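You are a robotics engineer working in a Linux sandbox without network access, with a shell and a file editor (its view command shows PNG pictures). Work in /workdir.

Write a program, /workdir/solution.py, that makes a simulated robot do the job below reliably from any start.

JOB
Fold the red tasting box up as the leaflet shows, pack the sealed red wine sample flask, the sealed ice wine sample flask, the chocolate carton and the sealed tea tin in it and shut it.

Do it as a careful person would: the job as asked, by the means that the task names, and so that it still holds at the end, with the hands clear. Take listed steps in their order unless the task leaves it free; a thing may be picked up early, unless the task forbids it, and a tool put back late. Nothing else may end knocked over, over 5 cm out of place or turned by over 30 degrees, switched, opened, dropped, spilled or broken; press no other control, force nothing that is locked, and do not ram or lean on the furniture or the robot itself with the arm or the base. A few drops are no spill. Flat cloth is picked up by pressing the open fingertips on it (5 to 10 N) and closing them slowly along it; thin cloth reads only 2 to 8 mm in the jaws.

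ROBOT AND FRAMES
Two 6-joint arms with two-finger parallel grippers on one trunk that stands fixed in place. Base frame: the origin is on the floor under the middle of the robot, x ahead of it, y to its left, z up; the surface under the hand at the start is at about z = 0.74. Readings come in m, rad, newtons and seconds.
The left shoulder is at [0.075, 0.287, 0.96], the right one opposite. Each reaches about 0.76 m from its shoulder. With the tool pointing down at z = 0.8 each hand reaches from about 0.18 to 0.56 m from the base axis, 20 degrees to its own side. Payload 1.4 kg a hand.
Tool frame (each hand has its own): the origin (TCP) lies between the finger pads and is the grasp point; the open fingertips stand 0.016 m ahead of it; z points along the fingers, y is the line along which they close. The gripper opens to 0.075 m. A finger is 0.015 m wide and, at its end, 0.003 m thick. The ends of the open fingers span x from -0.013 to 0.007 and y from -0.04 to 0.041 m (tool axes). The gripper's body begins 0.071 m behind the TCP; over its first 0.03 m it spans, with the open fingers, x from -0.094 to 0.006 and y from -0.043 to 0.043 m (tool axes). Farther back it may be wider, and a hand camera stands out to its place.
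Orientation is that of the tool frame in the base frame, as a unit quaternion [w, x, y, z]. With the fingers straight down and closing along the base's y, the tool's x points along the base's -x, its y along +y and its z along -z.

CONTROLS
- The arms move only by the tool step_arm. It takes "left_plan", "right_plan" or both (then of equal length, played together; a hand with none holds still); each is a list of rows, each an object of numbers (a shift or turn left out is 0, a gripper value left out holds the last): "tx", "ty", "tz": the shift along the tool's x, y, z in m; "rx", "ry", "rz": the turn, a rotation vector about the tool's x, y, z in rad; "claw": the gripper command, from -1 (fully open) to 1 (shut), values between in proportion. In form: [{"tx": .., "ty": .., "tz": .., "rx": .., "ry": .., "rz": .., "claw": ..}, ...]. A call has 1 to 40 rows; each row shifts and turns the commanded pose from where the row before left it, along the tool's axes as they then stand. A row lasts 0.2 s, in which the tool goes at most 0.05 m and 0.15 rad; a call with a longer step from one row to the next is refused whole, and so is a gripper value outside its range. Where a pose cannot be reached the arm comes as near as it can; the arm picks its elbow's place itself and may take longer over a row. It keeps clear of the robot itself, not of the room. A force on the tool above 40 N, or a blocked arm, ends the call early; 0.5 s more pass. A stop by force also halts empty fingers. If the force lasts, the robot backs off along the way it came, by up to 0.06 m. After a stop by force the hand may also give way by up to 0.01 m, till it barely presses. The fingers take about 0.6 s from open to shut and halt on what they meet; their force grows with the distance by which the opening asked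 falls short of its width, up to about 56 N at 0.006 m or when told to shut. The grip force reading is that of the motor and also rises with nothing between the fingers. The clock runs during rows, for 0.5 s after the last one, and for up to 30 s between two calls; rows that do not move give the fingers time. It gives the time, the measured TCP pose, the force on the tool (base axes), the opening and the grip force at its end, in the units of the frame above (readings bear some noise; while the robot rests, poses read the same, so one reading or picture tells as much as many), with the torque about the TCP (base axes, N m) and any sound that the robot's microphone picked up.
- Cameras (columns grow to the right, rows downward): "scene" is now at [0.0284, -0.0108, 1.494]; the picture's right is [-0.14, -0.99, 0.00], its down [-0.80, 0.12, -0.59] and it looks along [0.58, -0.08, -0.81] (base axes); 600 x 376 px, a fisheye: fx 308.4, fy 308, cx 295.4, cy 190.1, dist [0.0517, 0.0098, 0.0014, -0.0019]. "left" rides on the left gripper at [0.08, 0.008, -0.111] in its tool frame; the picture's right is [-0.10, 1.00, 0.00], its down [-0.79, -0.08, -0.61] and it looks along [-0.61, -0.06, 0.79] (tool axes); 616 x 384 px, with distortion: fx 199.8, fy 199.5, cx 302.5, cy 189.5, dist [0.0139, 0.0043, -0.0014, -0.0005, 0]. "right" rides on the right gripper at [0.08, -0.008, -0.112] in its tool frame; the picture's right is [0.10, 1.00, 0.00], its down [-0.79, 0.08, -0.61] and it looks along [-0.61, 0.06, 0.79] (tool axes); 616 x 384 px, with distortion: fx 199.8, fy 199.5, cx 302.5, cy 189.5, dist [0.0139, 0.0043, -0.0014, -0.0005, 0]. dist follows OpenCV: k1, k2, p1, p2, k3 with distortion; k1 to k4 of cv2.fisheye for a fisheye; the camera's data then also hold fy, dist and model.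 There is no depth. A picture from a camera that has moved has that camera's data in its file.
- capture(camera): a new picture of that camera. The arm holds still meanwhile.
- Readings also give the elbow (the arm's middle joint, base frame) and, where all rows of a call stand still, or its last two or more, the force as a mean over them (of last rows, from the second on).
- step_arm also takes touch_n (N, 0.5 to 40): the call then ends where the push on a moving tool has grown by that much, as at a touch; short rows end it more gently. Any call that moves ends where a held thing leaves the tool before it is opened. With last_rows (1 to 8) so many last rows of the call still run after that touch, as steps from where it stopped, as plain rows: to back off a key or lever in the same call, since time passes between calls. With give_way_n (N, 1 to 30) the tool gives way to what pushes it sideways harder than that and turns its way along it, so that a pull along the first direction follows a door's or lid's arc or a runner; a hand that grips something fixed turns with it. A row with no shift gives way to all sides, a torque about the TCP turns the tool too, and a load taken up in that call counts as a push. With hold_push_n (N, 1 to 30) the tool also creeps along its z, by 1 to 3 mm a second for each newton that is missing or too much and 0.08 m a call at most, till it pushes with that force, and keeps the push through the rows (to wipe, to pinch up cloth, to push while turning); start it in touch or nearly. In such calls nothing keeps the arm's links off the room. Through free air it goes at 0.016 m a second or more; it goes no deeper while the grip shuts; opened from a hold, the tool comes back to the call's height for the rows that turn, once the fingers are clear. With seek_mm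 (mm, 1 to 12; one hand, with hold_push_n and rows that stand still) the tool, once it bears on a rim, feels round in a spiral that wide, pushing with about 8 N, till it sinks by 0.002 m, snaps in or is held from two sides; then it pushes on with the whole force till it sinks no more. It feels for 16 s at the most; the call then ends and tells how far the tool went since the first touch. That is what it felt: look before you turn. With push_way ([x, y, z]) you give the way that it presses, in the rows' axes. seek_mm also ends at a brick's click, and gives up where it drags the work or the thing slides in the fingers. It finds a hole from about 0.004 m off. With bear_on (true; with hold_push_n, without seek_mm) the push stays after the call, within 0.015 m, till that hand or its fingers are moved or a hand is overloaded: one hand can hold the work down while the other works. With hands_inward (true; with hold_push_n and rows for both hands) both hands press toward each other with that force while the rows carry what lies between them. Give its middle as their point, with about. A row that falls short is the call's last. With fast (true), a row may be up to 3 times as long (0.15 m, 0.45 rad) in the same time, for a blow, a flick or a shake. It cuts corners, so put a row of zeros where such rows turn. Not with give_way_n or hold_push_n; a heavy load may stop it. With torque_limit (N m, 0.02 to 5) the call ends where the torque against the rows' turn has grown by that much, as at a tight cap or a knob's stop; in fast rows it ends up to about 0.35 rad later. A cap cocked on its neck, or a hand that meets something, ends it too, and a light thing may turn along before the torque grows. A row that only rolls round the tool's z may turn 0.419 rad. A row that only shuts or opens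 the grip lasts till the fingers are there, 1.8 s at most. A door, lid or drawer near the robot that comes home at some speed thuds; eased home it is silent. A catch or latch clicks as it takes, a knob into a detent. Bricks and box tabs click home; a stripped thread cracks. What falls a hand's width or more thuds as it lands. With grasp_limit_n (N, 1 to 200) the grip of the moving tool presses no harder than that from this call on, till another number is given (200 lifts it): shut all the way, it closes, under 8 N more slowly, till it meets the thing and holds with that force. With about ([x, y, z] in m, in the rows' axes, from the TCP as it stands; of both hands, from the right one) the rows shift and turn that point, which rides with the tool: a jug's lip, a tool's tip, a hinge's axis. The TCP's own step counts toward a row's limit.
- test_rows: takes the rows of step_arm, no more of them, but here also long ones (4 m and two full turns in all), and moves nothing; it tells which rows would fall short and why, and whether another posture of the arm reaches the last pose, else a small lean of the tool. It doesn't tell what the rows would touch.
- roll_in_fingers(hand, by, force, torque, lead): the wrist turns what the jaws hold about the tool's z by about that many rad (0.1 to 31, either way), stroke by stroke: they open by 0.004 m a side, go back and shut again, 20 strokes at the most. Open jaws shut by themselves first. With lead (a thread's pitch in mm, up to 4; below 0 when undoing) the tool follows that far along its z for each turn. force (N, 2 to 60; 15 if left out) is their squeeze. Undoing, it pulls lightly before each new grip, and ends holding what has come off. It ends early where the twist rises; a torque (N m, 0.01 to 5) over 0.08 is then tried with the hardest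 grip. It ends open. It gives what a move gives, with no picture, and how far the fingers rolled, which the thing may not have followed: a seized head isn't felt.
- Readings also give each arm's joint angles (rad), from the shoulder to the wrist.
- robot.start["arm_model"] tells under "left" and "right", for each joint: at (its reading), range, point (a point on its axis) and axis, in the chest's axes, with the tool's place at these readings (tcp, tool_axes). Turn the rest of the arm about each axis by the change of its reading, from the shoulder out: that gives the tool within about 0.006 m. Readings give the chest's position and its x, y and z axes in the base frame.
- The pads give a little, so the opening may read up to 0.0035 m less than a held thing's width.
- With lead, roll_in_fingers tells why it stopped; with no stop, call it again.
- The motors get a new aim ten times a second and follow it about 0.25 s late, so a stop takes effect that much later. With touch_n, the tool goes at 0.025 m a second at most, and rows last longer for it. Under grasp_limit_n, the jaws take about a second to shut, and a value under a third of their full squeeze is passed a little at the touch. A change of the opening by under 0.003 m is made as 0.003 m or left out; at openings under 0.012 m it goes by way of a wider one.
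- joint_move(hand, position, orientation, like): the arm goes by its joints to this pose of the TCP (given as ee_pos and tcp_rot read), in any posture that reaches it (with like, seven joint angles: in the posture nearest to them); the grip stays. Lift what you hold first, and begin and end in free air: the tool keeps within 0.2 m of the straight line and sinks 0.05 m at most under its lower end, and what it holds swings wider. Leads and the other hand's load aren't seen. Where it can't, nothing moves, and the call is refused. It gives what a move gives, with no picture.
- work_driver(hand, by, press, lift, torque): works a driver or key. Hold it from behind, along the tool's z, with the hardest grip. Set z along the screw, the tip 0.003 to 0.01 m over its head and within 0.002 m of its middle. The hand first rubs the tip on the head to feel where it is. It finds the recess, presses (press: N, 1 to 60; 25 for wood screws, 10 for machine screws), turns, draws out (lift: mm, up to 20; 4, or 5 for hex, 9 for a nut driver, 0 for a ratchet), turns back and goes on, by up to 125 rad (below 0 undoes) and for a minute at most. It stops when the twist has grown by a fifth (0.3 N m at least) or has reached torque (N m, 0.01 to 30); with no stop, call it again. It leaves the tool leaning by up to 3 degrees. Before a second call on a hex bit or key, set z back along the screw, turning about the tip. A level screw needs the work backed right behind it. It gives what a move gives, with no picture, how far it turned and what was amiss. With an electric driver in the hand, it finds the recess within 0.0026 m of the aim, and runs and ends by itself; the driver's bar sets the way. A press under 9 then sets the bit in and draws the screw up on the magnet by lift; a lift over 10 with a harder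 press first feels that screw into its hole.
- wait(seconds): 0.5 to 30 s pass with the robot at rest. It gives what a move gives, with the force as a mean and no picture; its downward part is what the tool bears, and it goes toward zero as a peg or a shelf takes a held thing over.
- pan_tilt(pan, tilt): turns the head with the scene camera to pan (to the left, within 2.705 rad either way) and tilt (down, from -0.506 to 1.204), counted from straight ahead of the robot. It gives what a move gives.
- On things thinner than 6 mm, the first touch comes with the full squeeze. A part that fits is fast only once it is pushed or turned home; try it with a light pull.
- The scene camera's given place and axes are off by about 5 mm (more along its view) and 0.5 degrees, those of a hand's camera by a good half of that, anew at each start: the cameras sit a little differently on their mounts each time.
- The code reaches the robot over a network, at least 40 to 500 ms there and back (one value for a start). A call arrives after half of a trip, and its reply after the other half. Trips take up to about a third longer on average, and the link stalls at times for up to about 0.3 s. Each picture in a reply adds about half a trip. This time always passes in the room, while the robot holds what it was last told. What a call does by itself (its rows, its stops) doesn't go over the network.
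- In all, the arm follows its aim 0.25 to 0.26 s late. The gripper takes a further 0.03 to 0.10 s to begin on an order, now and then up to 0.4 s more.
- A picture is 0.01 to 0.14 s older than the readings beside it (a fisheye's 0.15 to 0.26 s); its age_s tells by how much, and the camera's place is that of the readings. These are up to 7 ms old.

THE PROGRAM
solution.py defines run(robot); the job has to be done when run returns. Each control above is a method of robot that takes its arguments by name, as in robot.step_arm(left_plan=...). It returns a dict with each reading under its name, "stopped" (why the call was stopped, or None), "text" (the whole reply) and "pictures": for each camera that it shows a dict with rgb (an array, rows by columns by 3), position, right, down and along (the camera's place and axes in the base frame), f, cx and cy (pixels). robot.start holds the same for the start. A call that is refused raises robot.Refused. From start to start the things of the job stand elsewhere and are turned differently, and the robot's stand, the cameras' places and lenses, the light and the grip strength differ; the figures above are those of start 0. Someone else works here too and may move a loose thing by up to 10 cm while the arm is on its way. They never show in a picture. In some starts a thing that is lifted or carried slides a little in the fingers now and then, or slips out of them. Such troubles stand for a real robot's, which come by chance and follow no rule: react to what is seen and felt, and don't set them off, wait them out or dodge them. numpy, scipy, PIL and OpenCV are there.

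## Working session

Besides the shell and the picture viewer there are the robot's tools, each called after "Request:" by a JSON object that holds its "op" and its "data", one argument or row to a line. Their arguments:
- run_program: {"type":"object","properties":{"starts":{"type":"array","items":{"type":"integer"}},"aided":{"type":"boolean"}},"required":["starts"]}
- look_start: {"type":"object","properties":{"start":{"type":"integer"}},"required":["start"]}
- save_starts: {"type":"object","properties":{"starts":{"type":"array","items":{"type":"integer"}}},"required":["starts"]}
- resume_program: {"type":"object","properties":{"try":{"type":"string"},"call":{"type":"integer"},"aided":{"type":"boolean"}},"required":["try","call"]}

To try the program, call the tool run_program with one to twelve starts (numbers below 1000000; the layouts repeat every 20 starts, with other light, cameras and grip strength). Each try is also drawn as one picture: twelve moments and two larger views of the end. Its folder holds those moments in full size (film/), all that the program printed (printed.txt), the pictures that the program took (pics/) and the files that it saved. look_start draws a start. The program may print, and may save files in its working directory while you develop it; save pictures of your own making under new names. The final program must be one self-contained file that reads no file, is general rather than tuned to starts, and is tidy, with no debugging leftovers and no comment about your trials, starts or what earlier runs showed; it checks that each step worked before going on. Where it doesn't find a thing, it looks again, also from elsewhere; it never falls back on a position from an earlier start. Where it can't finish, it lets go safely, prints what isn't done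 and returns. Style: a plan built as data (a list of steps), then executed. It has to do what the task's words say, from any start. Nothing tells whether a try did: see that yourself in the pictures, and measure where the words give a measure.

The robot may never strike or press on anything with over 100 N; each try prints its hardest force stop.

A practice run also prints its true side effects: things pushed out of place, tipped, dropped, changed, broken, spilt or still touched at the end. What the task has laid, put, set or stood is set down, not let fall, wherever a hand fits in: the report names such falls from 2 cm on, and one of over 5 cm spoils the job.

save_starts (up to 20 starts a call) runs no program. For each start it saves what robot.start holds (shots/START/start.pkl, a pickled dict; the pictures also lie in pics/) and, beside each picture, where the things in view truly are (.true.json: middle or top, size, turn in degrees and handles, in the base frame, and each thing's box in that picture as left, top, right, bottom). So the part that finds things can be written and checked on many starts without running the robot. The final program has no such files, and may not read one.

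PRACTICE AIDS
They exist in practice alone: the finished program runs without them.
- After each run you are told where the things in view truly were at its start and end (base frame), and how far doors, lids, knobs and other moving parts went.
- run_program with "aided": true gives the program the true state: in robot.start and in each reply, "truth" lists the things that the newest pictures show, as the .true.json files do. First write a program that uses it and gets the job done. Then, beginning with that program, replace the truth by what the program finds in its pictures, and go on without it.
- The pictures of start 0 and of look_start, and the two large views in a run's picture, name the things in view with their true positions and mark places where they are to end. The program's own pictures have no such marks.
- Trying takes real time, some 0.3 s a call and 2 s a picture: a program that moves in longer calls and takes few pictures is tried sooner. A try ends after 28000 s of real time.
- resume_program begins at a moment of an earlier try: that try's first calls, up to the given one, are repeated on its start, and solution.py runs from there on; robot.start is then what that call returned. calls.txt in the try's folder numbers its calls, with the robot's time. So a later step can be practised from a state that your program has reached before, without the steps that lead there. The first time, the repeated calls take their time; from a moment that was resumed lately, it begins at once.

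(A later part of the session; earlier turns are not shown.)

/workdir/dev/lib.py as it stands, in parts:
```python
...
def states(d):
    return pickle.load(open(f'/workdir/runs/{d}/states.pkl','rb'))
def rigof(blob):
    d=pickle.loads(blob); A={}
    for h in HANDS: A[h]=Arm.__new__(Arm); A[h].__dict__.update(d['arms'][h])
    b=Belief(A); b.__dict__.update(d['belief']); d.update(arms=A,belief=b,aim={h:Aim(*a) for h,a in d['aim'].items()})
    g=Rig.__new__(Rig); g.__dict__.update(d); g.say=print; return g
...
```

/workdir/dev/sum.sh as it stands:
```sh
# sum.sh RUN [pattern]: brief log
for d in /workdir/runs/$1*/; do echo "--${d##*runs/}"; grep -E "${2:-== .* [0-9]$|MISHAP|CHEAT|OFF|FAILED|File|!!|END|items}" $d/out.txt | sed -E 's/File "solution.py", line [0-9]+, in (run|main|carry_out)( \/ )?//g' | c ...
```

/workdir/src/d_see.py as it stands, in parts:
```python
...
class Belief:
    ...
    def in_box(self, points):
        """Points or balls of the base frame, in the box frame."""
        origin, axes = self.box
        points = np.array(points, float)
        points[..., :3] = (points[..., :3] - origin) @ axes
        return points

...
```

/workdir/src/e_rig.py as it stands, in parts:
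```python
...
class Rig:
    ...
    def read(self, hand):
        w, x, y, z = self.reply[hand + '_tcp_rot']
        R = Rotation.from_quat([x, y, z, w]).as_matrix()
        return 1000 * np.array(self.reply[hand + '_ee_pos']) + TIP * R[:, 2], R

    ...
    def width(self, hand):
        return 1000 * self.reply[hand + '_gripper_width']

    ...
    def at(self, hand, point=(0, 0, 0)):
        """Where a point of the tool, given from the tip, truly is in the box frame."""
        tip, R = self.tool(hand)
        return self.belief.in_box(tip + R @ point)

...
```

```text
truly, parts that move: red tasting box wall top turns from 90 (shut) to 0 (open) degrees: 0 at the start, 0 to 102.5 on the way, 91.9 at the end; red tasting box front wall turns from 90 (shut) to 0 (open) degrees: 0 at the start, 0 to 90.5 on the way, 89.5 at the end; red tasting box inner wall turns from 90 (shut) to 0 (open) degrees: 0 at the start, 0 to 103.9 on the way, 87.3 at the end; red tasting box left front ear turns from 90 (shut) to 0 (open) degrees: -0 at the start, -4.2 to 146.5 on the way, 89.6 at the end; red tasting box left side turns from 90 (shut) to 0 (open) degrees: -0 at the start, -0 to 139.7 on the way, 89.3 at the end; red tasting box right side turns from 90 (shut) to 0 (open) degrees: -0 at the start, -0 to 139.5 on the way, 89.3 at the end; red tasting box right front ear turns from 90 (shut) to 0 (open) degrees: 0 at the start, -3.9 to 148.7 on the way, 89.6 at the end; red tasting box right back ear turns from 90 (shut) to 0 (open) degrees: 0 at the start, -3.9 to 143.8 on the way, 89.6 at the end

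start 30: the program ran to its end; ended at 899 s after 393 calls; force stops 0; side effects: red sample on the floor; sweet sample on the floor; pairing tea is still touched; picture: runs/049_start30/film.png
truly, at the start (base frame, m): red tasting box middle [0.427, -0.125, 0.741], turned -69.0 degrees; sealed red wine sample flask middle [0.336, 0.11, 0.75], turned -90.0 degrees; red tasting box inside top [0.428, -0.125, 0.742], turned -69.0 degrees; sealed ice wine sample flask middle [0.533, 0.137, 0.75], turned 83.0 degrees; chocolate carton middle [0.404, -0.379, 0.75], turned -10.0 degrees; sealed tea tin middle [0.522, -0.326, 0.751], turned 153.0 degrees; red tasting box left front ear middle [0.294, -0.036, 0.741], turned to -0.0 degrees (shut 90.0, open 0.0); red tasting box left side middle [0.379, -0.002, 0.741], turned to 0.0 degrees (shut 90.0, open 0.0); red tasting box right front ear middle [0.39, -0.281, 0.741], turned to -0.0 degrees (shut 90.0, open 0.0); red tasting box wall top middle [0.316, -0.169, 0.741], turned to -0.0 degrees (shut 90.0, open 0.0); red tasting box front wall middle [0.343, -0.158, 0.741], turned to -0.0 degrees (shut 90.0, open 0.0); red tasting box inner wall middle [0.29, -0.179, 0.741], turned to -0.0 degrees (shut 90.0, open 0.0); red tasting box right side middle [0.475, -0.248, 0.741], turned to 0.0 degrees (shut 90.0, open 0.0); red tasting box left back ear middle [0.463, 0.03, 0.741], turned to 0.0 degrees (shut 90.0, open 0.0); red tasting box right back ear middle [0.559, -0.215, 0.741], turned to 0.0 degrees (shut 90.0, open 0.0); red tasting box back wall middle [0.512, -0.092, 0.741], turned to -0.0 degrees (shut 90.0, open 0.0)
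truly, at the end (base frame, m): sealed red wine sample flask middle [0.226, 0.113, 0.045], turned -65.0 degrees; chocolate carton middle [0.175, -0.04, 0.056], turned 159.0 degrees; sealed tea tin middle [0.099, -0.046, 0.165], turned 47.0 degrees
truly, parts that move: red tasting box left front ear turns from 90 (shut) to 0 (open) degrees: -0 at the start, -4.8 to 147.4 on the way, 89.6 at the end; red tasting box left side turns from 90 (shut) to 0 (open) degrees: 0 at the start, 0 to 140 on the way, 89 at the end; red tasting box right front ear turns from 90 (shut) to 0 (open) degrees: -0 at the start, -6.1 to 147.3 on the way, 89.7 at the end; red tasting box wall top turns from 90 (shut) to 0 (open) degrees: -0 at the start, -0 to 102.8 on the way, 85.4 at the end; red tasting box front wall turns from 90 (shut) to 0 (open) degrees: -0 at the start, -0 to 90.5 on the way, 89.5 at the end; red tasting box inner wall turns from 90 (shut) to 0 (open) degrees: -0 at the start, -0 to 103.7 on the way, 93.7 at the end; red tasting box right side turns from 90 (shut) to 0 (open) degrees: 0 at the start, 0 to 140.7 on the way, 89 at the end; red tasting box left back ear turns from 90 (shut) to 0 (open) degrees: 0 at the start, -4.8 to 149.5 on the way, 84.5 at the end

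start 31: the program ran to its end; ended at 889 s after 394 calls; force stops 0; side effects: none; picture: runs/049_start31/film.png
truly, at the start (base frame, m): red tasting box middle [0.402, 0.047, 0.741], turned -89.0 degrees; sealed red wine sample flask middle [0.308, 0.283, 0.75], turned -85.0 degrees; red tasting box inside top [0.404, 0.047, 0.742], turned -89.0 degrees; sealed ice wine sample flask middle [0.555, 0.259, 0.75], turned -101.0 degrees; chocolate carton middle [0.324, -0.217, 0.75], turned 43.0 degrees; sealed tea tin middle [0.478, -0.19, 0.751], turned 95.0 degrees; red tasting box left front ear middle [0.31, 0.178, 0.741], turned to -0.0 degrees (shut 90.0, open 0.0); red tasting box left side middle [0.401, 0.179, 0.741], turned to 0.0 degrees (shut 90.0, open 0.0); red tasting box right front ear middle [0.312, -0.085, 0.741], turned to -0.0 degrees (shut 90.0, open 0.0); red tasting box front wall middle [0.312, 0.047, 0.741], turned to -0.0 degrees (shut 90.0, open 0.0); red tasting box wall top middle [0.283, 0.046, 0.741], turned to -0.0 degrees (shut 90.0, open 0.0); red tasting box left back ear middle [0.491, 0.18, 0.741], turned to 0.0 degrees (shut 90.0, open 0.0); red tasting box right side middle [0.404, -0.085, 0.741], turned to 0.0 degrees (shut 90.0, open 0.0); red tasting box inner wall middle [0.255, 0.046, 0.741], turned to -0.0 degrees (shut 90.0, open 0.0); red tasting box back wall middle [0.493, 0.048, 0.741], turned to -0.0 degrees (shut 90.0, open 0.0); red tasting box right back ear middle [0.494, -0.084, 0.741], turned to 0.0 degrees (shut 90.0, open 0.0)
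truly, at the end (base frame, m): red tasting box middle [0.333, 0.004, 0.741], turned -90.0 degrees; sealed red wine sample flask middle [0.329, 0.072, 0.752], turned -88.0 degrees; red tasting box left lid wing middle [0.335, 0.106, 0.773], turned to 90.5 degrees (shut 90.0, open 0.0); red tasting box left side middle [0.333, 0.11, 0.767], turned to 89.5 degrees (shut 90.0, open 0.0); red tasting box right lid wing middle [0.335, -0.098, 0.773], turned to 90.3 degrees (shut 90.0, open 0.0); red tasting box right side middle [0.333, -0.102, 0.767], turned to 89.5 degrees (shut 90.0, open 0.0); red tasting box left front ear middle [0.271, 0.081, 0.767], turned to 89.6 degrees (shut 90.0, open 0.0); red tasting box right front ear middle [0.271, -0.073, 0.767], turned to 89.6 degrees (shut 90.0, open 0.0); red tasting box lid middle [0.339, 0.004, 0.793], turned to 92.6 degrees (shut 90.0, open 0.0); red tasting box wall top middle [0.27, 0.004, 0.793], turned to 93.7 degrees (shut 90.0, open 0.0); red tasting box lid flap middle [0.277, 0.004, 0.77], turned to 87.2 degrees (shut 90.0, open 0.0); red tasting box inner wall middle [0.273, 0.004, 0.767], turned to 85.5 degrees (shut 90.0, open 0.0); red tasting box front wall middle [0.268, 0.004, 0.767], turned to 89.5 degrees (shut 90.0, open 0.0); red tasting box back wall middle [0.399, 0.004, 0.767], turned to 87.7 degrees (shut 90.0, open 0.0)
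truly, parts that move: red tasting box left front ear turns from 90 (shut) to 0 (open) degrees: -0 at the start, -7.9 to 148.2 on the way, 89.6 at the end; red tasting box left side turns from 90 (shut) to 0 (open) degrees: 0 at the start, 0 to 141.6 on the way, 89.5 at the end; red tasting box right front ear turns from 90 (shut) to 0 (open) degrees: -0 at the start, -3.5 to 146.5 on the way, 89.6 at the end; red tasting box front wall turns from 90 (shut) to 0 (open) degrees: -0 at the start, -0 to 90.5 on the way, 89.5 at the end; red tasting box wall top turns from 90 (shut) to 0 (open) degrees: -0 at the start, -0 to 102.9 on the way, 93.7 at the end; red tasting box left back ear turns from 90 (shut) to 0 (open) degrees: 0 at the start, -7.9 to 143.5 on the way, 89.5 at the end; red tasting box right side turns from 90 (shut) to 0 (open) degrees: 0 at the start, 0 to 139.3 on the way, 89.5 at the end; red tasting box inner wall turns from 90 (shut) to 0 (open) degrees: -0 at the start, -0 to 104 on the way, 85.5 at the end

start 32: the program ran to its end; ended at 522 s after 201 calls; force stops 0; side effects: none; picture: runs/049_start32/film.png
truly, at the start (base frame, m): red tasting box middle [0.338, -0.012, 0.741], turned -82.0 degrees; sealed red wine sample flask middle [0.321, 0.216, 0.75], turned -82.0 degrees; red tasting box inside top [0.339, -0.012, 0.742], turned -82.0 degrees; sealed ice wine sample flask middle [0.493, 0.22, 0.75], turned -78.0 degrees; chocolate carton middle [0.377, -0.298, 0.75], turned -161.0 degrees; sealed tea tin middle [0.555, -0.214, 0.751], turned 147.0 degrees; red tasting box left side middle [0.32, 0.119, 0.741], turned to 0.0 degrees (shut 90.0, open 0.0); red tasting box left front ear middle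 [0.23, 0.106, 0.741], turned to -0.0 degrees (shut 90.0, open 0.0); red tasting box left back ear middle [0.41, 0.131, 0.741], turned to 0.0 degrees (shut 90.0, open 0.0); red tasting box front wall middle [0.248, -0.024, 0.741], turned to -0.0 degrees (shut 90.0, open 0.0); red tasting box back wall middle [0.428, 0.0, 0.741], turned to -0.0 degrees (shut 90.0, open 0.0); red tasting box wall top middle [0.22, -0.028, 0.741], turned to -0.0 degrees (shut 90.0, open 0.0); red tasting box right front ear middle [0.265, -0.155, 0.741], turned to -0.0 degrees (shut 90.0, open 0.0); red tasting box right side middle [0.356, -0.143, 0.741], turned to 0.0 degrees (shut 90.0, open 0.0); red tasting box inner wall middle [0.193, -0.032, 0.741], turned to -0.0 degrees (shut 90.0, open 0.0); red tasting box left lid wing middle [0.501, 0.133, 0.741], turned to 0.0 degrees (shut 90.0, open 0.0)
truly, at the end (base frame, m): red tasting box middle [0.382, 0.037, 0.751], turned -54.0 degrees; sealed red wine sample flask middle [0.321, 0.216, 0.75], turned -82.0 degrees; red tasting box inside top [0.383, 0.038, 0.752], turned -54.0 degrees; chocolate carton middle [0.377, -0.298, 0.75], turned -161.0 degrees; sealed tea tin middle [0.555, -0.214, 0.751], turned 147.0 degrees; red tasting box right front ear middle [0.377, -0.067, 0.771], turned to 85.2 degrees (shut 90.0, open 0.0); red tasting box left back ear middle [0.389, 0.138, 0.787], turned to 85.6 degrees (shut 90.0, open 0.0); red tasting box left lid wing middle [0.458, 0.241, 0.767], turned to 0.1 degrees (shut 90.0, open 0.0); red tasting box left side middle [0.32, 0.123, 0.786], turned to 84.9 degrees (shut 90.0, open 0.0); red tasting box wall top middle [0.306, -0.022, 0.793], turned to 50.9 degrees (shut 90.0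, open 0.0); red tasting box inner wall middle [0.327, -0.009, 0.803], turned to 59.6 degrees (shut 90.0, open 0.0); red tasting box right side middle [0.446, -0.052, 0.767], turned to 85.0 degrees (shut 90.0, open 0.0); red tasting box front wall middle [0.318, -0.012, 0.771], turned to 52.0 degrees (shut 90.0, open 0.0); red tasting box back wall middle [0.456, 0.09, 0.753], turned to 1.3 degrees (shut 90.0, open 0.0); red tasting box left front ear middle [0.285, 0.061, 0.785], turned to 85.4 degrees (shut 90.0, open 0.0); red tasting box right back ear middle [0.482, 0.007, 0.773], turned to 86.7 degrees (shut 90.0, open 0.0)
truly, parts that move: red tasting box left side turns from 90 (shut) to 0 (open) degrees: 0 at the start, 0 to 140 on the way, 84.9 at the end; red tasting box left front ear turns from 90 (shut) to 0 (open) degrees: -0 at the start, -4.8 to 146.2 on the way, 85.4 at the end; red tasting box left back ear turns from 90 (shut) to 0 (open) degrees: 0 at the start, -4.7 to 147.1 on the way, 85.6 at the end; red tasting box front wall turns from 90 (shut) to 0 (open) degrees: -0 at the start, -0 to 90.5 on the way, 52 at the end; red tasting box back wall turns from 90 (shut) to 0 (open) degrees: -0 at the start, -2.5 to 1.3 on the way, 1.3 at the end; red tasting box wall top turns from 90 (shut) to 0 (open) degrees: -0 at the start, -0 to 99.6 on the way, 50.9 at the end; red tasting box right front ear turns from 90 (shut) to 0 (open) degrees: -0 at the start, -4.2 to 146.2 on the way, 85.2 at the end; red tasting box right side turns from 90 (shut) to 0 (open) degrees: 0 at the start, 0 to 139.7 on the way, 85 at the end

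start 33: the program ran to its end; ended at 886 s after 406 calls; force stops 0; side effects: none; picture: runs/049_start33/film.png
truly, at the start (base frame, m): red tasting box middle [0.441, -0.067, 0.741], turned -57.0 degrees; sealed red wine sample flask middle [0.291, 0.151, 0.75], turned -84.0 degrees; red tasting box inside top [0.442, -0.066, 0.742], turned -57.0 degrees; sealed ice wine sample flask middle [0.463, 0.182, 0.75], turned -120.0 degrees; chocolate carton middle [0.388, -0.386, 0.75], turned -143.0 degrees; sealed tea tin middle [0.483, -0.329, 0.751], turned 63.0 degrees; red tasting box left front ear middle [0.293, -0.005, 0.741], turned to -0.0 degrees (shut 90.0, open 0.0); red tasting box left side middle [0.37, 0.044, 0.741], turned to 0.0 degrees (shut 90.0, open 0.0); red tasting box inner wall middle [0.318, -0.146, 0.741], turned to -0.0 degrees (shut 90.0, open 0.0); red tasting box left back ear middle [0.446, 0.093, 0.741], turned to 0.0 degrees (shut 90.0, open 0.0); red tasting box wall top middle [0.341, -0.131, 0.741], turned to -0.0 degrees (shut 90.0, open 0.0); red tasting box right front ear middle [0.436, -0.227, 0.741], turned to -0.0 degrees (shut 90.0, open 0.0); red tasting box front wall middle [0.365, -0.116, 0.741], turned to -0.0 degrees (shut 90.0, open 0.0); red tasting box back wall middle [0.518, -0.018, 0.741], turned to -0.0 degrees (shut 90.0, open 0.0); red tasting box right side middle [0.513, -0.178, 0.741], turned to 0.0 degrees (shut 90.0, open 0.0); red tasting box left lid wing middle [0.528, 0.134, 0.741], turned to 0.0 degrees (shut 90.0, open 0.0)
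truly, at the end (base frame, m): red tasting box middle [0.344, -0.006, 0.741], turned -93.0 degrees; sealed red wine sample flask middle [0.338, 0.064, 0.752], turned -91.0 degrees; red tasting box inside top [0.345, -0.006, 0.742], turned -93.0 degrees; sealed ice wine sample flask middle [0.346, 0.011, 0.752], turned -91.0 degrees; chocolate carton middle [0.322, -0.055, 0.752], turned -3.0 degrees; sealed tea tin middle [0.37, -0.052, 0.753], turned 59.0 degrees; red tasting box left side middle [0.348, 0.1, 0.767], turned to 89.5 degrees (shut 90.0, open 0.0); red tasting box right side middle [0.339, -0.112, 0.767], turned to 89.5 degrees (shut 90.0, open 0.0); red tasting box left front ear middle [0.285, 0.074, 0.767], turned to 89.6 degrees (shut 90.0, open 0.0); red tasting box right front ear middle [0.278, -0.08, 0.767], turned to 89.6 degrees (shut 90.0, open 0.0); red tasting box right lid wing middle [0.435, -0.112, 0.844], turned to 90.7 degrees (shut 90.0, open 0.0); red tasting box left lid wing middle [0.444, 0.092, 0.844], turned to 91.1 degrees (shut 90.0, open 0.0); red tasting box right back ear middle [0.404, -0.087, 0.767], turned to 86.8 degrees (shut 90.0, open 0.0); red tasting box left back ear middle [0.411, 0.07, 0.767], turned to 87.6 degrees (shut 90.0, open 0.0); red tasting box wall top middle [0.281, -0.003, 0.793], turned to 93.6 degrees (shut 90.0, open 0.0); red tasting box inner wall middle [0.284, -0.003, 0.767], turned to 85.5 degrees (shut 90.0, open 0.0)
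truly, parts that move: red tasting box left front ear turns from 90 (shut) to 0 (open) degrees: -0 at the start, -6 to 148.8 on the way, 89.6 at the end; red tasting box left side turns from 90 (shut) to 0 (open) degrees: 0 at the start, 0 to 140.6 on the way, 89.5 at the end; red tasting box inner wall turns from 90 (shut) to 0 (open) degrees: -0 at the start, -0 to 105.3 on the way, 85.5 at the end; red tasting box left back ear turns from 90 (shut) to 0 (open) degrees: 0 at the start, -6 to 149.5 on the way, 87.6 at the end; red tasting box wall top turns from 90 (shut) to 0 (open) degrees: -0 at the start, -0 to 102.7 on the way, 93.6 at the end; red tasting box right front ear turns from 90 (shut) to 0 (open) degrees: -0 at the start, -7.7 to 146.5 on the way, 89.6 at the end; red tasting box front wall turns from 90 (shut) to 0 (open) degrees: -0 at the start, -0 to 90.5 on the way, 89.5 at the end; red tasting box back wall turns from 90 (shut) to 0 (open) degrees: -0 at the start, -4.1 to 87.6 on the way, 87.4 at the end

start 35: the program ran to its end; ended at 926 s after 399 calls; force stops 0; side effects: none; picture: runs/049_start35/film.png
truly, at the start (base frame, m): red tasting box middle [0.419, 0.036, 0.741], turned -60.0 degrees; sealed red wine sample flask middle [0.332, 0.222, 0.75], turned -106.0 degrees; red tasting box inside top [0.42, 0.037, 0.742], turned -60.0 degrees; sealed ice wine sample flask middle [0.575, 0.229, 0.752], turned 56.0 degrees; chocolate carton middle [0.321, -0.226, 0.75], turned -74.0 degrees; sealed tea tin middle [0.532, -0.276, 0.751], turned 152.0 degrees; red tasting box left front ear middle [0.274, 0.105, 0.741], turned to 0.0 degrees (shut 90.0, open 0.0); red tasting box left side middle [0.353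, 0.151, 0.741], turned to 0.0 degrees (shut 90.0, open 0.0); red tasting box front wall middle [0.34, -0.009, 0.741], turned to -0.0 degrees (shut 90.0, open 0.0); red tasting box wall top middle [0.316, -0.023, 0.741], turned to -0.0 degrees (shut 90.0, open 0.0); red tasting box inner wall middle [0.291, -0.037, 0.741], turned to -0.0 degrees (shut 90.0, open 0.0); red tasting box left back ear middle [0.431, 0.195, 0.741], turned to 0.0 degrees (shut 90.0, open 0.0); red tasting box back wall middle [0.498, 0.081, 0.741], turned to -0.0 degrees (shut 90.0, open 0.0); red tasting box right front ear middle [0.405, -0.124, 0.741], turned to -0.0 degrees (shut 90.0, open 0.0); red tasting box left lid wing middle [0.515, 0.232, 0.741], turned to 0.0 degrees (shut 90.0, open 0.0); red tasting box right side middle [0.485, -0.079, 0.741], turned to -0.0 degrees (shut 90.0, open 0.0)
truly, at the end (base frame, m): red tasting box left lid wing middle [0.332, 0.104, 0.772], turned to 89.8 degrees (shut 90.0, open 0.0); red tasting box left side middle [0.329, 0.108, 0.767], turned to 89.5 degrees (shut 90.0, open 0.0); red tasting box right lid wing middle [0.336, -0.101, 0.772], turned to 90.1 degrees (shut 90.0, open 0.0); red tasting box right side middle [0.333, -0.105, 0.767], turned to 89.5 degrees (shut 90.0, open 0.0); red tasting box right front ear middle [0.27, -0.076, 0.767], turned to 89.6 degrees (shut 90.0, open 0.0); red tasting box left front ear middle [0.268, 0.077, 0.767], turned to 89.6 degrees (shut 90.0, open 0.0); red tasting box lid middle [0.337, 0.002, 0.791], turned to 93.8 degrees (shut 90.0, open 0.0); red tasting box wall top middle [0.269, 0.0, 0.793], turned to 93.8 degrees (shut 90.0, open 0.0); red tasting box lid flap middle [0.275, 0.001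, 0.768], turned to 86.1 degrees (shut 90.0, open 0.0); red tasting box inner wall middle [0.271, 0.001, 0.767], turned to 85.4 degrees (shut 90.0, open 0.0); red tasting box front wall middle [0.266, 0.0, 0.767], turned to 89.5 degrees (shut 90.0, open 0.0); red tasting box back wall middle [0.397, 0.003, 0.767], turned to 87.8 degrees (shut 90.0, open 0.0)
truly, parts that move: red tasting box left front ear turns from 90 (shut) to 0 (open) degrees: 0 at the start, -4 to 148.1 on the way, 89.6 at the end; red tasting box left side turns from 90 (shut) to 0 (open) degrees: 0 at the start, 0 to 139.6 on the way, 89.5 at the end; red tasting box front wall turns from 90 (shut) to 0 (open) degrees: -0 at the start, -0 to 90.5 on the way, 89.5 at the end; red tasting box wall top turns from 90 (shut) to 0 (open) degrees: -0 at the start, -0 to 102.8 on the way, 93.8 at the end; red tasting box inner wall turns from 90 (shut) to 0 (open) degrees: -0 at the start, -0 to 100.8 on the way, 85.4 at the end; red tasting box left back ear turns from 90 (shut) to 0 (open) degrees: 0 at the start, -4 to 150.2 on the way, 89.5 at the end; red tasting box back wall turns from 90 (shut) to 0 (open) degrees: -0 at the start, -1.7 to 90.4 on the way, 87.8 at the end; red tasting box right front ear turns from 90 (shut) to 0 (open) degrees: -0 at the start, -7.3 to 148.2 on the way, 89.6 at the end

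start 36: the program ran to its end; ended at 956 s after 376 calls; force stops 0; side effects: none; picture: runs/049_start36/film.png
truly, at the start (base frame, m): red tasting box middle [0.338, -0.015, 0.741], turned -95.0 degrees; sealed red wine sample flask middle [0.312, 0.226, 0.75], turned 146.0 degrees; red tasting box inside top [0.339, -0.015, 0.742], turned -95.0 degrees; sealed ice wine sample flask middle [0.506, 0.222, 0.75], turned -106.0 degrees; chocolate carton middle [0.28, -0.269, 0.75], turned 10.0 degrees; sealed tea tin middle [0.49, -0.231, 0.751], turned 15.0 degrees; red tasting box right side middle [0.327, -0.147, 0.741], turned to 0.0 degrees (shut 90.0, open 0.0); red tasting box right front ear middle [0.236, -0.14, 0.741], turned to -0.0 degrees (shut 90.0, open 0.0); red tasting box right back ear middle [0.417, -0.154, 0.741], turned to 0.0 degrees (shut 90.0, open 0.0); red tasting box front wall middle [0.247, -0.008, 0.741], turned to -0.0 degrees (shut 90.0, open 0.0); red tasting box left side middle [0.348, 0.116, 0.741], turned to 0.0 degrees (shut 90.0, open 0.0); red tasting box left front ear middle [0.257, 0.123, 0.741], turned to -0.0 degrees (shut 90.0, open 0.0); red tasting box wall top middle [0.219, -0.006, 0.741], turned to -0.0 degrees (shut 90.0, open 0.0); red tasting box back wall middle [0.428, -0.023, 0.741], turned to -0.0 degrees (shut 90.0, open 0.0); red tasting box inner wall middle [0.191, -0.004, 0.741], turned to -0.0 degrees (shut 90.0, open 0.0); red tasting box left back ear middle [0.438, 0.109, 0.741], turned to 0.0 degrees (shut 90.0, open 0.0)
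truly, at the end (base frame, m): red tasting box left side middle [0.337, 0.108, 0.767], turned to 89.4 degrees (shut 90.0, open 0.0); red tasting box left lid wing middle [0.338, 0.105, 0.771], turned to 90.2 degrees (shut 90.0, open 0.0); red tasting box right side middle [0.342, -0.104, 0.767], turned to 89.4 degrees (shut 90.0, open 0.0); red tasting box right lid wing middle [0.343, -0.1, 0.771], turned to 90.4 degrees (shut 90.0, open 0.0); red tasting box left front ear middle [0.275, 0.077, 0.767], turned to 89.6 degrees (shut 90.0, open 0.0); red tasting box right front ear middle [0.279, -0.077, 0.767], turned to 89.6 degrees (shut 90.0, open 0.0); red tasting box lid middle [0.343, 0.002, 0.79], turned to 92.2 degrees (shut 90.0, open 0.0); red tasting box wall top middle [0.277, 0.0, 0.793], turned to 91.4 degrees (shut 90.0, open 0.0); red tasting box inner wall middle [0.28, 0.001, 0.767], turned to 87.8 degrees (shut 90.0, open 0.0); red tasting box lid flap middle [0.282, 0.001, 0.766], turned to 88.0 degrees (shut 90.0, open 0.0); red tasting box front wall middle [0.275, 0.0, 0.767], turned to 89.5 degrees (shut 90.0, open 0.0); red tasting box back wall middle [0.404, 0.004, 0.767], turned to 90.2 degrees (shut 90.0, open 0.0)
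truly, parts that move: red tasting box right side turns from 90 (shut) to 0 (open) degrees: 0 at the start, 0 to 139.7 on the way, 89.4 at the end; red tasting box right front ear turns from 90 (shut) to 0 (open) degrees: -0 at the start, -4.3 to 146.1 on the way, 89.6 at the end; red tasting box right back ear turns from 90 (shut) to 0 (open) degrees: 0 at the start, -4.3 to 146.7 on the way, 89.7 at the end; red tasting box front wall turns from 90 (shut) to 0 (open) degrees: -0 at the start, -0 to 90.5 on the way, 89.5 at the end; red tasting box left side turns from 90 (shut) to 0 (open) degrees: 0 at the start, 0 to 139.7 on the way, 89.4 at the end; red tasting box left front ear turns from 90 (shut) to 0 (open) degrees: -0 at the start, -4.3 to 146.9 on the way, 89.6 at the end; red tasting box wall top turns from 90 (shut) to 0 (open) degrees: -0 at the start, -0 to 102.3 on the way, 91.4 at the end; red tasting box back wall turns from 90 (shut) to 0 (open) degrees: -0 at the start, -1.6 to 90.5 on the way, 90.2 at the end

start 37: the program ran to its end; ended at 571 s after 286 calls; force stops 0; side effects: none; picture: runs/049_start37/film.png
truly, at the start (base frame, m): red tasting box middle [0.275, 0.065, 0.741], turned -84.0 degrees; sealed red wine sample flask middle [0.259, 0.289, 0.75], turned -95.0 degrees; red tasting box inside top [0.277, 0.065, 0.742], turned -84.0 degrees; sealed ice wine sample flask middle [0.458, 0.313, 0.75], turned -57.0 degrees; chocolate carton middle [0.422, -0.259, 0.75], turned 121.0 degrees; sealed tea tin middle [0.232, -0.154, 0.751], turned -158.0 degrees; red tasting box left back ear middle [0.351, 0.206, 0.741], turned to 0.0 degrees (shut 90.0, open 0.0); red tasting box right side middle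 [0.29, -0.066, 0.741], turned to 0.0 degrees (shut 90.0, open 0.0); red tasting box left side middle [0.261, 0.196, 0.741], turned to 0.0 degrees (shut 90.0, open 0.0); red tasting box right back ear middle [0.379, -0.056, 0.741], turned to 0.0 degrees (shut 90.0, open 0.0); red tasting box left lid wing middle [0.442, 0.206, 0.741], turned to 0.0 degrees (shut 90.0, open 0.0); red tasting box right front ear middle [0.199, -0.076, 0.741], turned to -0.0 degrees (shut 90.0, open 0.0); red tasting box back wall middle [0.366, 0.075, 0.741], turned to -0.0 degrees (shut 90.0, open 0.0); red tasting box lid middle [0.452, 0.084, 0.741], turned to -0.0 degrees (shut 90.0, open 0.0); red tasting box left front ear middle [0.17, 0.186, 0.741], turned to -0.0 degrees (shut 90.0, open 0.0); red tasting box right lid wing middle [0.469, -0.037, 0.741], turned to 0.0 degrees (shut 90.0, open 0.0)
truly, at the end (base frame, m): red tasting box middle [0.346, 0.006, 0.741], turned -87.0 degrees; sealed red wine sample flask middle [0.199, 0.246, 0.75], turned -96.0 degrees; red tasting box inside top [0.347, 0.006, 0.742], turned -87.0 degrees; sealed ice wine sample flask middle [0.458, 0.313, 0.75], turned -57.0 degrees; chocolate carton middle [0.422, -0.259, 0.75], turned 121.0 degrees; sealed tea tin middle [0.301, -0.242, 0.751], turned 142.0 degrees; red tasting box left side middle [0.341, 0.111, 0.767], turned to 91.5 degrees (shut 90.0, open 0.0); red tasting box right side middle [0.351, -0.1, 0.767], turned to 91.5 degrees (shut 90.0, open 0.0); red tasting box left lid wing middle [0.5, 0.135, 0.809], turned to 0.2 degrees (shut 90.0, open 0.0); red tasting box left back ear middle [0.406, 0.086, 0.766], turned to 88.6 degrees (shut 90.0, open 0.0); red tasting box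 right lid wing middle [0.511, -0.109, 0.809], turned to 0.2 degrees (shut 90.0, open 0.0); red tasting box right back ear middle [0.413, -0.069, 0.766], turned to 88.6 degrees (shut 90.0, open 0.0)
truly, parts that move: red tasting box left back ear turns from 90 (shut) to 0 (open) degrees: 0 at the start, -6.2 to 150.6 on the way, 88.6 at the end; red tasting box right side turns from 90 (shut) to 0 (open) degrees: 0 at the start, 0 to 140.1 on the way, 91.5 at the end; red tasting box left side turns from 90 (shut) to 0 (open) degrees: 0 at the start, 0 to 140.7 on the way, 91.5 at the end; red tasting box right back ear turns from 90 (shut) to 0 (open) degrees: 0 at the start, -5.1 to 146.9 on the way, 88.6 at the end; red tasting box left lid wing turns from 90 (shut) to 0 (open) degrees: 0 at the start, 0 to 0.2 on the way, 0.2 at the end; red tasting box right front ear turns from 90 (shut) to 0 (open) degrees: -0 at the start, -5.1 to 148 on the way, 89.6 at the end; red tasting box back wall turns from 90 (shut) to 0 (open) degrees: -0 at the start, -1.7 to 84.8 on the way, 35.6 at the end; red tasting box lid turns from 90 (shut) to 0 (open) degrees: -0 at the start, -0.3 to 1.2 on the way, -0.3 at the end

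start 38: the program ran to its end; ended at 899 s after 364 calls; force stops 0; side effects: none; picture: runs/049_start38/film.png
truly, at the start (base frame, m): red tasting box middle [0.376, -0.075, 0.741], turned -72.0 degrees; sealed red wine sample flask middle [0.321, 0.165, 0.75], turned -91.0 degrees; red tasting box inside top [0.377, -0.075, 0.742], turned -72.0 degrees; sealed ice wine sample flask middle [0.578, 0.168, 0.75], turned -108.0 degrees; chocolate carton middle [0.421, -0.334, 0.75], turned -114.0 degrees; sealed tea tin middle [0.57, -0.267, 0.751], turned -65.0 degrees; red tasting box right front ear middle [0.329, -0.228, 0.741], turned to -0.0 degrees (shut 90.0, open 0.0); red tasting box left front ear middle [0.248, 0.022, 0.741], turned to -0.0 degrees (shut 90.0, open 0.0); red tasting box right side middle [0.416, -0.201, 0.741], turned to 0.0 degrees (shut 90.0, open 0.0); red tasting box left side middle [0.335, 0.051, 0.741], turned to 0.0 degrees (shut 90.0, open 0.0); red tasting box front wall middle [0.289, -0.103, 0.741], turned to -0.0 degrees (shut 90.0, open 0.0); red tasting box left back ear middle [0.421, 0.078, 0.741], turned to 0.0 degrees (shut 90.0, open 0.0); red tasting box wall top middle [0.262, -0.111, 0.741], turned to -0.0 degrees (shut 90.0, open 0.0); red tasting box right back ear middle [0.502, -0.173, 0.741], turned to 0.0 degrees (shut 90.0, open 0.0); red tasting box inner wall middle [0.236, -0.12, 0.741], turned to -0.0 degrees (shut 90.0, open 0.0); red tasting box back wall middle [0.462, -0.047, 0.741], turned to -0.0 degrees (shut 90.0, open 0.0)
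truly, at the end (base frame, m): red tasting box right side middle [0.304, -0.11, 0.767], turned to 89.4 degrees (shut 90.0, open 0.0); red tasting box right lid wing middle [0.305, -0.106, 0.77], turned to 89.3 degrees (shut 90.0, open 0.0); red tasting box left side middle [0.314, 0.103, 0.767], turned to 89.4 degrees (shut 90.0, open 0.0); red tasting box left lid wing middle [0.315, 0.099, 0.77], turned to 89.0 degrees (shut 90.0, open 0.0); red tasting box left front ear middle [0.251, 0.076, 0.767], turned to 89.6 degrees (shut 90.0, open 0.0); red tasting box right front ear middle [0.243, -0.077, 0.767], turned to 89.6 degrees (shut 90.0, open 0.0); red tasting box wall top middle [0.247, 0.0, 0.793], turned to 92.5 degrees (shut 90.0, open 0.0); red tasting box lid middle [0.313, -0.004, 0.79], turned to 93.0 degrees (shut 90.0, open 0.0); red tasting box inner wall middle [0.249, -0.001, 0.767], turned to 86.7 degrees (shut 90.0, open 0.0); red tasting box lid flap middle [0.252, -0.001, 0.765], turned to 87.2 degrees (shut 90.0, open 0.0); red tasting box front wall middle [0.244, 0.0, 0.767], turned to 89.5 degrees (shut 90.0, open 0.0); red tasting box back wall middle [0.374, -0.007, 0.767], turned to 89.9 degrees (shut 90.0, open 0.0)
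truly, parts that move: red tasting box right front ear turns from 90 (shut) to 0 (open) degrees: -0 at the start, -4.4 to 148.2 on the way, 89.6 at the end; red tasting box left front ear turns from 90 (shut) to 0 (open) degrees: -0 at the start, -1.9 to 148.8 on the way, 89.6 at the end; red tasting box right side turns from 90 (shut) to 0 (open) degrees: 0 at the start, 0 to 139.8 on the way, 89.4 at the end; red tasting box left side turns from 90 (shut) to 0 (open) degrees: 0 at the start, 0 to 138.3 on the way, 89.4 at the end; red tasting box front wall turns from 90 (shut) to 0 (open) degrees: -0 at the start, -0 to 89.7 on the way, 89.5 at the end; red tasting box left back ear turns from 90 (shut) to 0 (open) degrees: 0 at the start, -1.9 to 150.1 on the way, 89.6 at the end; red tasting box wall top turns from 90 (shut) to 0 (open) degrees: -0 at the start, -0 to 100.1 on the way, 92.5 at the end; red tasting box right back ear turns from 90 (shut) to 0 (open) degrees: 0 at the start, -4.3 to 143.5 on the way, 89.6 at the end

start 39: the program ran to its end; ended at 870 s after 372 calls; force stops 0; side effects: none; picture: runs/049_start39/film.png
truly, at the start (base frame, m): red tasting box middle [0.449, -0.039, 0.741], turned -116.0 degrees; sealed red wine sample flask middle [0.289, 0.16, 0.75], turned -73.0 degrees; red tasting box inside top [0.45, -0.039, 0.742], turned -116.0 degrees; sealed ice wine sample flask middle [0.484, 0.166, 0.75], turned -108.0 degrees; chocolate carton middle [0.383, -0.337, 0.75], turned 176.0 degrees; sealed tea tin middle [0.511, -0.335, 0.751], turned 56.0 degrees; red tasting box inner wall middle [0.317, 0.025, 0.741], turned to -0.0 degrees (shut 90.0, open 0.0); red tasting box wall top middle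 [0.342, 0.013, 0.741], turned to -0.0 degrees (shut 90.0, open 0.0); red tasting box right side middle [0.392, -0.158, 0.741], turned to 0.0 degrees (shut 90.0, open 0.0); red tasting box front wall middle [0.367, 0.0, 0.741], turned to -0.0 degrees (shut 90.0, open 0.0); red tasting box right back ear middle [0.473, -0.197, 0.741], turned to 0.0 degrees (shut 90.0, open 0.0); red tasting box right front ear middle [0.309, -0.118, 0.741], turned to -0.0 degrees (shut 90.0, open 0.0); red tasting box left front ear middle [0.424, 0.119, 0.741], turned to -0.0 degrees (shut 90.0, open 0.0); red tasting box right lid wing middle [0.559, -0.228, 0.741], turned to 0.0 degrees (shut 90.0, open 0.0); red tasting box back wall middle [0.531, -0.078, 0.741], turned to -0.0 degrees (shut 90.0, open 0.0); red tasting box left side middle [0.506, 0.08, 0.741], turned to 0.0 degrees (shut 90.0, open 0.0)
truly, at the end (base frame, m): red tasting box middle [0.333, -0.002, 0.741], turned -91.0 degrees; sealed red wine sample flask middle [0.327, 0.063, 0.752], turned -89.0 degrees; red tasting box right lid wing middle [0.333, -0.105, 0.773], turned to 89.6 degrees (shut 90.0, open 0.0); red tasting box left lid wing middle [0.337, 0.1, 0.773], turned to 89.9 degrees (shut 90.0, open 0.0); red tasting box right side middle [0.331, -0.108, 0.767], turned to 89.3 degrees (shut 90.0, open 0.0); red tasting box left side middle [0.334, 0.104, 0.767], turned to 89.3 degrees (shut 90.0, open 0.0); red tasting box left front ear middle [0.271, 0.076, 0.767], turned to 89.6 degrees (shut 90.0, open 0.0); red tasting box right front ear middle [0.269, -0.078, 0.767], turned to 89.6 degrees (shut 90.0, open 0.0); red tasting box lid middle [0.338, -0.002, 0.793], turned to 92.5 degrees (shut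 90.0, open 0.0); red tasting box wall top middle [0.27, -0.001, 0.793], turned to 92.0 degrees (shut 90.0, open 0.0); red tasting box lid flap middle [0.276, -0.001, 0.77], turned to 87.3 degrees (shut 90.0, open 0.0); red tasting box inner wall middle [0.273, -0.001, 0.767], turned to 87.2 degrees (shut 90.0, open 0.0); red tasting box front wall middle [0.268, -0.001, 0.767], turned to 89.5 degrees (shut 90.0, open 0.0); red tasting box back wall middle [0.398, -0.003, 0.767], turned to 87.7 degrees (shut 90.0, open 0.0)
truly, parts that move: red tasting box inner wall turns from 90 (shut) to 0 (open) degrees: -0 at the start, -0 to 102.3 on the way, 87.2 at the end; red tasting box wall top turns from 90 (shut) to 0 (open) degrees: -0 at the start, -0 to 101.5 on the way, 92 at the end; red tasting box right side turns from 90 (shut) to 0 (open) degrees: 0 at the start, 0 to 139.2 on the way, 89.3 at the end; red tasting box front wall turns from 90 (shut) to 0 (open) degrees: -0 at the start, -0 to 90.2 on the way, 89.5 at the end; red tasting box right back ear turns from 90 (shut) to 0 (open) degrees: 0 at the start, -3.4 to 144 on the way, 89.5 at the end; red tasting box right front ear turns from 90 (shut) to 0 (open) degrees: -0 at the start, -3.5 to 146.5 on the way, 89.6 at the end; red tasting box left front ear turns from 90 (shut) to 0 (open) degrees: -0 at the start, -5.5 to 146.3 on the way, 89.6 at the end; red tasting box right lid wing turns from 90 (shut) to 0 (open) degrees: 0 at the start, -8.5 to 149.9 on the way, 89.6 at the end
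```

```bash
cd /workdir; cat > dev/seg.sh <<'EOF'
# seg.sh RUN_start from to [n] [width] [drop]
grep -v OFF /workdir/runs/$1/out.txt | sed -E "s/ (${6:-LBE|LFE|RBE|RFE})=-?[0-9]+//g; s/np.float64//; s/File \"solution.py\", line [0-9]+, in (run|main|carry_out)( \/ )?//g" | awk -v a="$2" -v b="$3" '$0~a{p=1} p&&$0~b{exit} p' | cut -c1-${5:-150} | head -${4:-60}
EOF
sh dev/sum.sh 049 '== .* [0-9]$|MISHAP|FAILED|File|!!' 95 | grep -v "click" | head -90
```

```text
--049_start25/
== #138 fold the left front ear in 1
== #175 fold the right front ear in 1
#209 !! [('stopped in row 5 (left hand)', 'the held thing left the tool; the commanded pose is 
== #329 fold the left wing in 1
--049_start28/
== #116 fold the left front ear in 1
== #153 fold the right front ear in 1
#188 !! [('stopped in row 5 (left hand)', 'the held thing left the tool; the commanded pose is 
== #310 fold the left wing in 1
#363 MISHAP the lid is stuck
== #372 shut the lid 1
--049_start29/
== #103 fold the left front ear in 1
== #139 fold the right front ear in 1
#172 !! [('stopped in row 5 (left hand)', 'the held thing left the tool; the commanded pose is 
== #239 pack the ice wine flask 1
#289 MISHAP the tea tin does not go down
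== #321 fold the left wing in 1
--049_start30/
== #97 fold the left front ear in 1
== #133 fold the right front ear in 1
#161 MISHAP the fingers have missed the card
== #170 roll the inner wall over the ears 1
#178 !! [('stopped in row 4 (left hand)', 'the held thing left the tool; the commanded pose is 
== #210 fold the back wall up 1
== #313 fold the left wing in 1
#368 !! [('stopped in row 7 (left hand)', 'the held thing left the tool; the commanded pose is 
#369 !! [('heard', 'thud, thud, thud')]
FAILED fit: searching
FAILED fit: searching
FAILED fit: searching
#378 MISHAP the box does not look as it should
FAILED fit: searching
FAILED fit: searching
FAILED fit: searching
#383 MISHAP the box does not look as it should
FAILED fit: searching
FAILED fit: searching
FAILED fit: searching
#388 MISHAP the box does not look as it should
FAILED fit: searching
FAILED fit: searching
FAILED fit: searching
#393 MISHAP the box does not look as it should
#393  <run_path>.Failed: the box does not look as it should
--049_start31/
== #133 fold the left front ear in 1
== #171 fold the right front ear in 1
== #302 pack the tea tin 1
== #329 fold the left wing in 1
--049_start32/
== #99 fold the left front ear in 1
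== #136 fold the right front ear in 1
#169 !! [('stopped in row 5 (left hand)', 'the held thing left the tool; the commanded pose is 
#174 !! [('stopped in row 14 (right hand)', 'the arm was blocked; the commanded pose is now the
#174 MISHAP a move was cut short (stopped in row 14 (right hand): the arm was blocked; the comm
FAILED fit: searching
FAILED fit: searching
FAILED fit: searching
FAILED fit: searching
#183 MISHAP the box does not look as it should
FAILED fit: searching
FAILED fit: searching
FAILED fit: searching
#192 MISHAP the box does not look as it should
FAILED fit: searching
FAILED fit: searching
FAILED fit: searching
#201 MISHAP the box does not look as it should
#201  <run_path>.Failed: the box does not look as it should
--049_start33/
== #97 fold the left front ear in 1
== #134 fold the right front ear in 1
#167 !! [('stopped in row 5 (left hand)', 'the held thing left the tool; the commanded pose is 
== #291 fold the left wing in 1
#348 MISHAP the right hand cannot reach [110.  -3.  30.]
== #357 shut the lid 1
#365 MISHAP the right hand cannot reach [110.  -3.  30.]
== #374 shut the lid 2
#381 MISHAP the right hand cannot reach [110.  -3.  30.]
== #390 shut the lid 3
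#397 MISHAP the right hand cannot reach [110.  -3.  30.]
#406  <run_path>.Failed: 4 tries did not do it
--049_start35/
== #142 fold the left front ear in 1
== #180 fold the right front ear in 1
== #331 fold the left wing in 1
--049_start36/
== #100 fold the left front ear in 1
```

```bash
cd /workdir && D='LBE|LFE|RBE|RFE|FW|IW|LS|RS|LW|RW'; sh dev/seg.sh 049_start30 "lid,tuck" "FAILED" 30 150 $D; sh dev/seg.sh 049_start28 "shut the lid" "shut the lid 1" 30 150 $D
```

```text
#354 [lid,tuck] t=787 est BW=31 L=36 T=61 WT=90 B340,-3,1 | true WT=85 B341,2,741,1,0
== #354 spread the sides 
#357 spread_sides l -21,90,78 e -1,-1,-2 F 0,0,0 w0 r -22,-92,76 e -2,-1,-4 F 0,0,-1 w0 | WT=85 B341,2,741,1,0
== #357 shut the lid 
#360 shut_lid l 143,9,111 e 0,-1,4 F -2,2,1 w75 | BW=32 L=34 T=62 B341,2,741,1,0
#362 follow l -24,5,125 e 19,-5,9 F 0,1,2 w75 r -17,-200,127 e -2,1,-3 F 1,-1,0 w75 | BW=75 L=51 T=62 WT=85 B332,-2,741,1,0
#364 [drawn] t=816 est BW=76 L=51 T=62 WT=90 B330,-6,0 | true BW=75 L=51 T=62 WT=85 B332,-2,741,1,0
#365 shut_lid r 86,11,13 e 2,0,3 F 3,0,-1 w0 | BW=76 L=51 T=62 WT=85 B332,-2,741,1,0
#367 shut_lid r 65,13,1 e 3,-3,-1 F -2,-2,11 w0 | BW=77 L=51 T=62 WT=85 B320,1,741,-3,0
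#368 !! [('stopped in row 7 (left hand)', 'the held thing left the tool; the commanded pose is now the measured one')]
#369 !! [('heard', 'thud, thud, thud')]
#369 go l -55,15,105 e -17,5,-5 F 0,1,0 w50 r 65,14,1 e 3,-3,-1 F 2,0,11 w0 |  B539,-39,65,6,80
#369 follow l -55,15,105 e -17,5,-5 F 0,1,0 w50 r 65,14,1 e 3,-3,-1 F 2,0,11 w0 |  B539,-39,65,6,80
#370 follow l -41,18,50 e -14,8,-8 F 0,0,0 w54 r 65,14,1 e 3,-3,-1 F 2,-1,10 w0 |  B445,-69,65,5,168
#371 follow l -65,20,46 e -22,10,-10 F 0,0,0 w74 r 65,14,1 e 3,-3,-1 F 2,0,10 w0 |  B445,-69,65,5,168
#373 shut_lid r -5,-195,127 e -4,3,-3 F 0,0,-1 w75 |  B445,-69,65,5,168
#374 shut_lid l -58,13,192 e -16,3,-13 F 0,0,-2 w74 |  B445,-69,65,5,168
== #357 shut the lid 
#360 shut_lid l 140,8,111 e -2,-2,3 F 1,0,0 w75 | BW=34 L=33 T=62 B340,6,741,0,0
#362 follow l -21,5,126 e 23,-5,11 F -1,2,3 w75 r -11,-200,129 e 1,1,-1 F 1,0,0 w75 | BW=73 L=51 T=62 WT=91 B330,3,741,-1,0
#363 shut_lid l -40,13,200 e 4,3,-5 F 0,0,-2 w75 | L=36 T=62 WT=91 B318,8,741,4,0
#363 MISHAP the lid is stuck
#364 let_go l -39,13,199 e 1,0,0 F 0,0,1 w75 r -10,-199,129 e 1,0,0 F -1,0,-1 w75 | L=36 T=62 WT=91 B318,8,741,4,0
#366 pinned l -40,13,199 e 0,0,-1 F -1,0,0 w75 r -10,-199,131 e 2,1,2 F -1,0,-1 w75 | L=36 T=62 WT=91 B318,8,741,4,0
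#368 REVISED BW 33->30 L 35->60
#368 REVISED T 62->32
#368 [lid,tuck] t=938 est BW=28 L=53 T=36 WT=89 B322,4,3 | true T=62 B318,8,741,4,0
#372 [lid,tuck] t=945 est BW=40 L=38 T=62 WT=89 B321,4,3 | true WT=91 B318,8,741,4,0
```

```bash
cd /workdir && ls runs/049_start30/film | tr '\n' ' '; cat dev/pics.py; python3 - <<'EOF'
exec(open('/workdir/dev/lib.py').read())
S=states('049_start30')
for c in range(366,371):
    g=rigof(S[c]); r=g.reply
    print(c,round(r['time'],1),g.at('left').round(),g.belief.in_box(g.aim['left'].tip).round(),round(g.width('left'),1),r['left_finger_force'],r['left_contact_force'],r.get('heard'))
print(g.belief.table, g.bias)
EOF
python3 dev/pics.py 049_start30 2 0.5 363,364
```

```text
00_0s.png 01_44s.png 02_87s.png 03_176s.png 04_268s.png 05_347s.png 06_454s.png 07_490s.png 08_576s.png 09_748s.png 10_860s.png 11_899s.png # pics.py RUN cols scale sel  (sel: python slice or list of call numbers)
exec(open('/workdir/dev/lib.py').read())
d=sorted(glob.glob(f'/workdir/runs/{sys.argv[1]}*/'))[-1]; L=pickle.load(open(d+'log.pkl','rb')); sel=sys.argv[4]
L=eval(f'L[{sel}]') if ':' in sel else [l for l in L if l['call'] in eval(f'[{sel}]')]
b=Belief(arms(start(11))); ims=[]
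for l in L:
    b.x=l.get('x1',l['x']); sh=Shot(*l['shot']); t=f"#{l['call']} {sh.camera} {total(l['counts']) if l.get('counts') else ''}"
    if len(sys.argv)>5: b.x=b.x.copy(); b.x[61]+=5000
    ims.append(draw(b,sh,float(sys.argv[3]),t))
sheet(ims,int(sys.argv[2]))
366 822.3 [-16.   7. 124.] [-32.  12. 116.] 75.0 0.0 [1.3, 3.3, 5.1] None
367 825.3 [-25.   9. 122.] [-32.  12. 116.] 75.0 0.1 [0.9, 0.4, 3.2] None
368 828.0 [-27.   4. 112.] [-27.   4. 112.] 50.8 0.3 [2.8, -0.8, 0.7] None
369 829.9 [-55.  15. 105.] [-38.  10. 109.] 49.6 0.1 [0.2, 1.1, 0.0] thud, thud, thud
370 833.7 [-41.  18.  50.] [-27.  10.  59.] 53.7 0.0 [-0.4, 0.5, 0.0] None
(array([[ 1.  ,  0.02],
       [ 0.96,  0.27],
       [ 0.45,  0.89],
       [ 0.  ,  1.  ],
       [-1.  ,  0.01],
       [-1.  , -0.  ],
       [-0.97, -0.24],
       [-0.93, -0.36],
       [-0.71, -0.71],
       [ 0.  , -1.  ],
       [ 1.  , -0.  ]]), array([1014.19,  863.75,  530.4 ,  172.  , -215.86, -214.  ,  -67.91,    8.99,  309.71,  700.  , 1026.  ])) {'left': array([ 0.01,  0.01,  0.02,  0.02, -0.02,  0.01]), 'right': array([ 0.  ,  0.  , -0.  ,  0.01, -0.  , -0.  ])}
```

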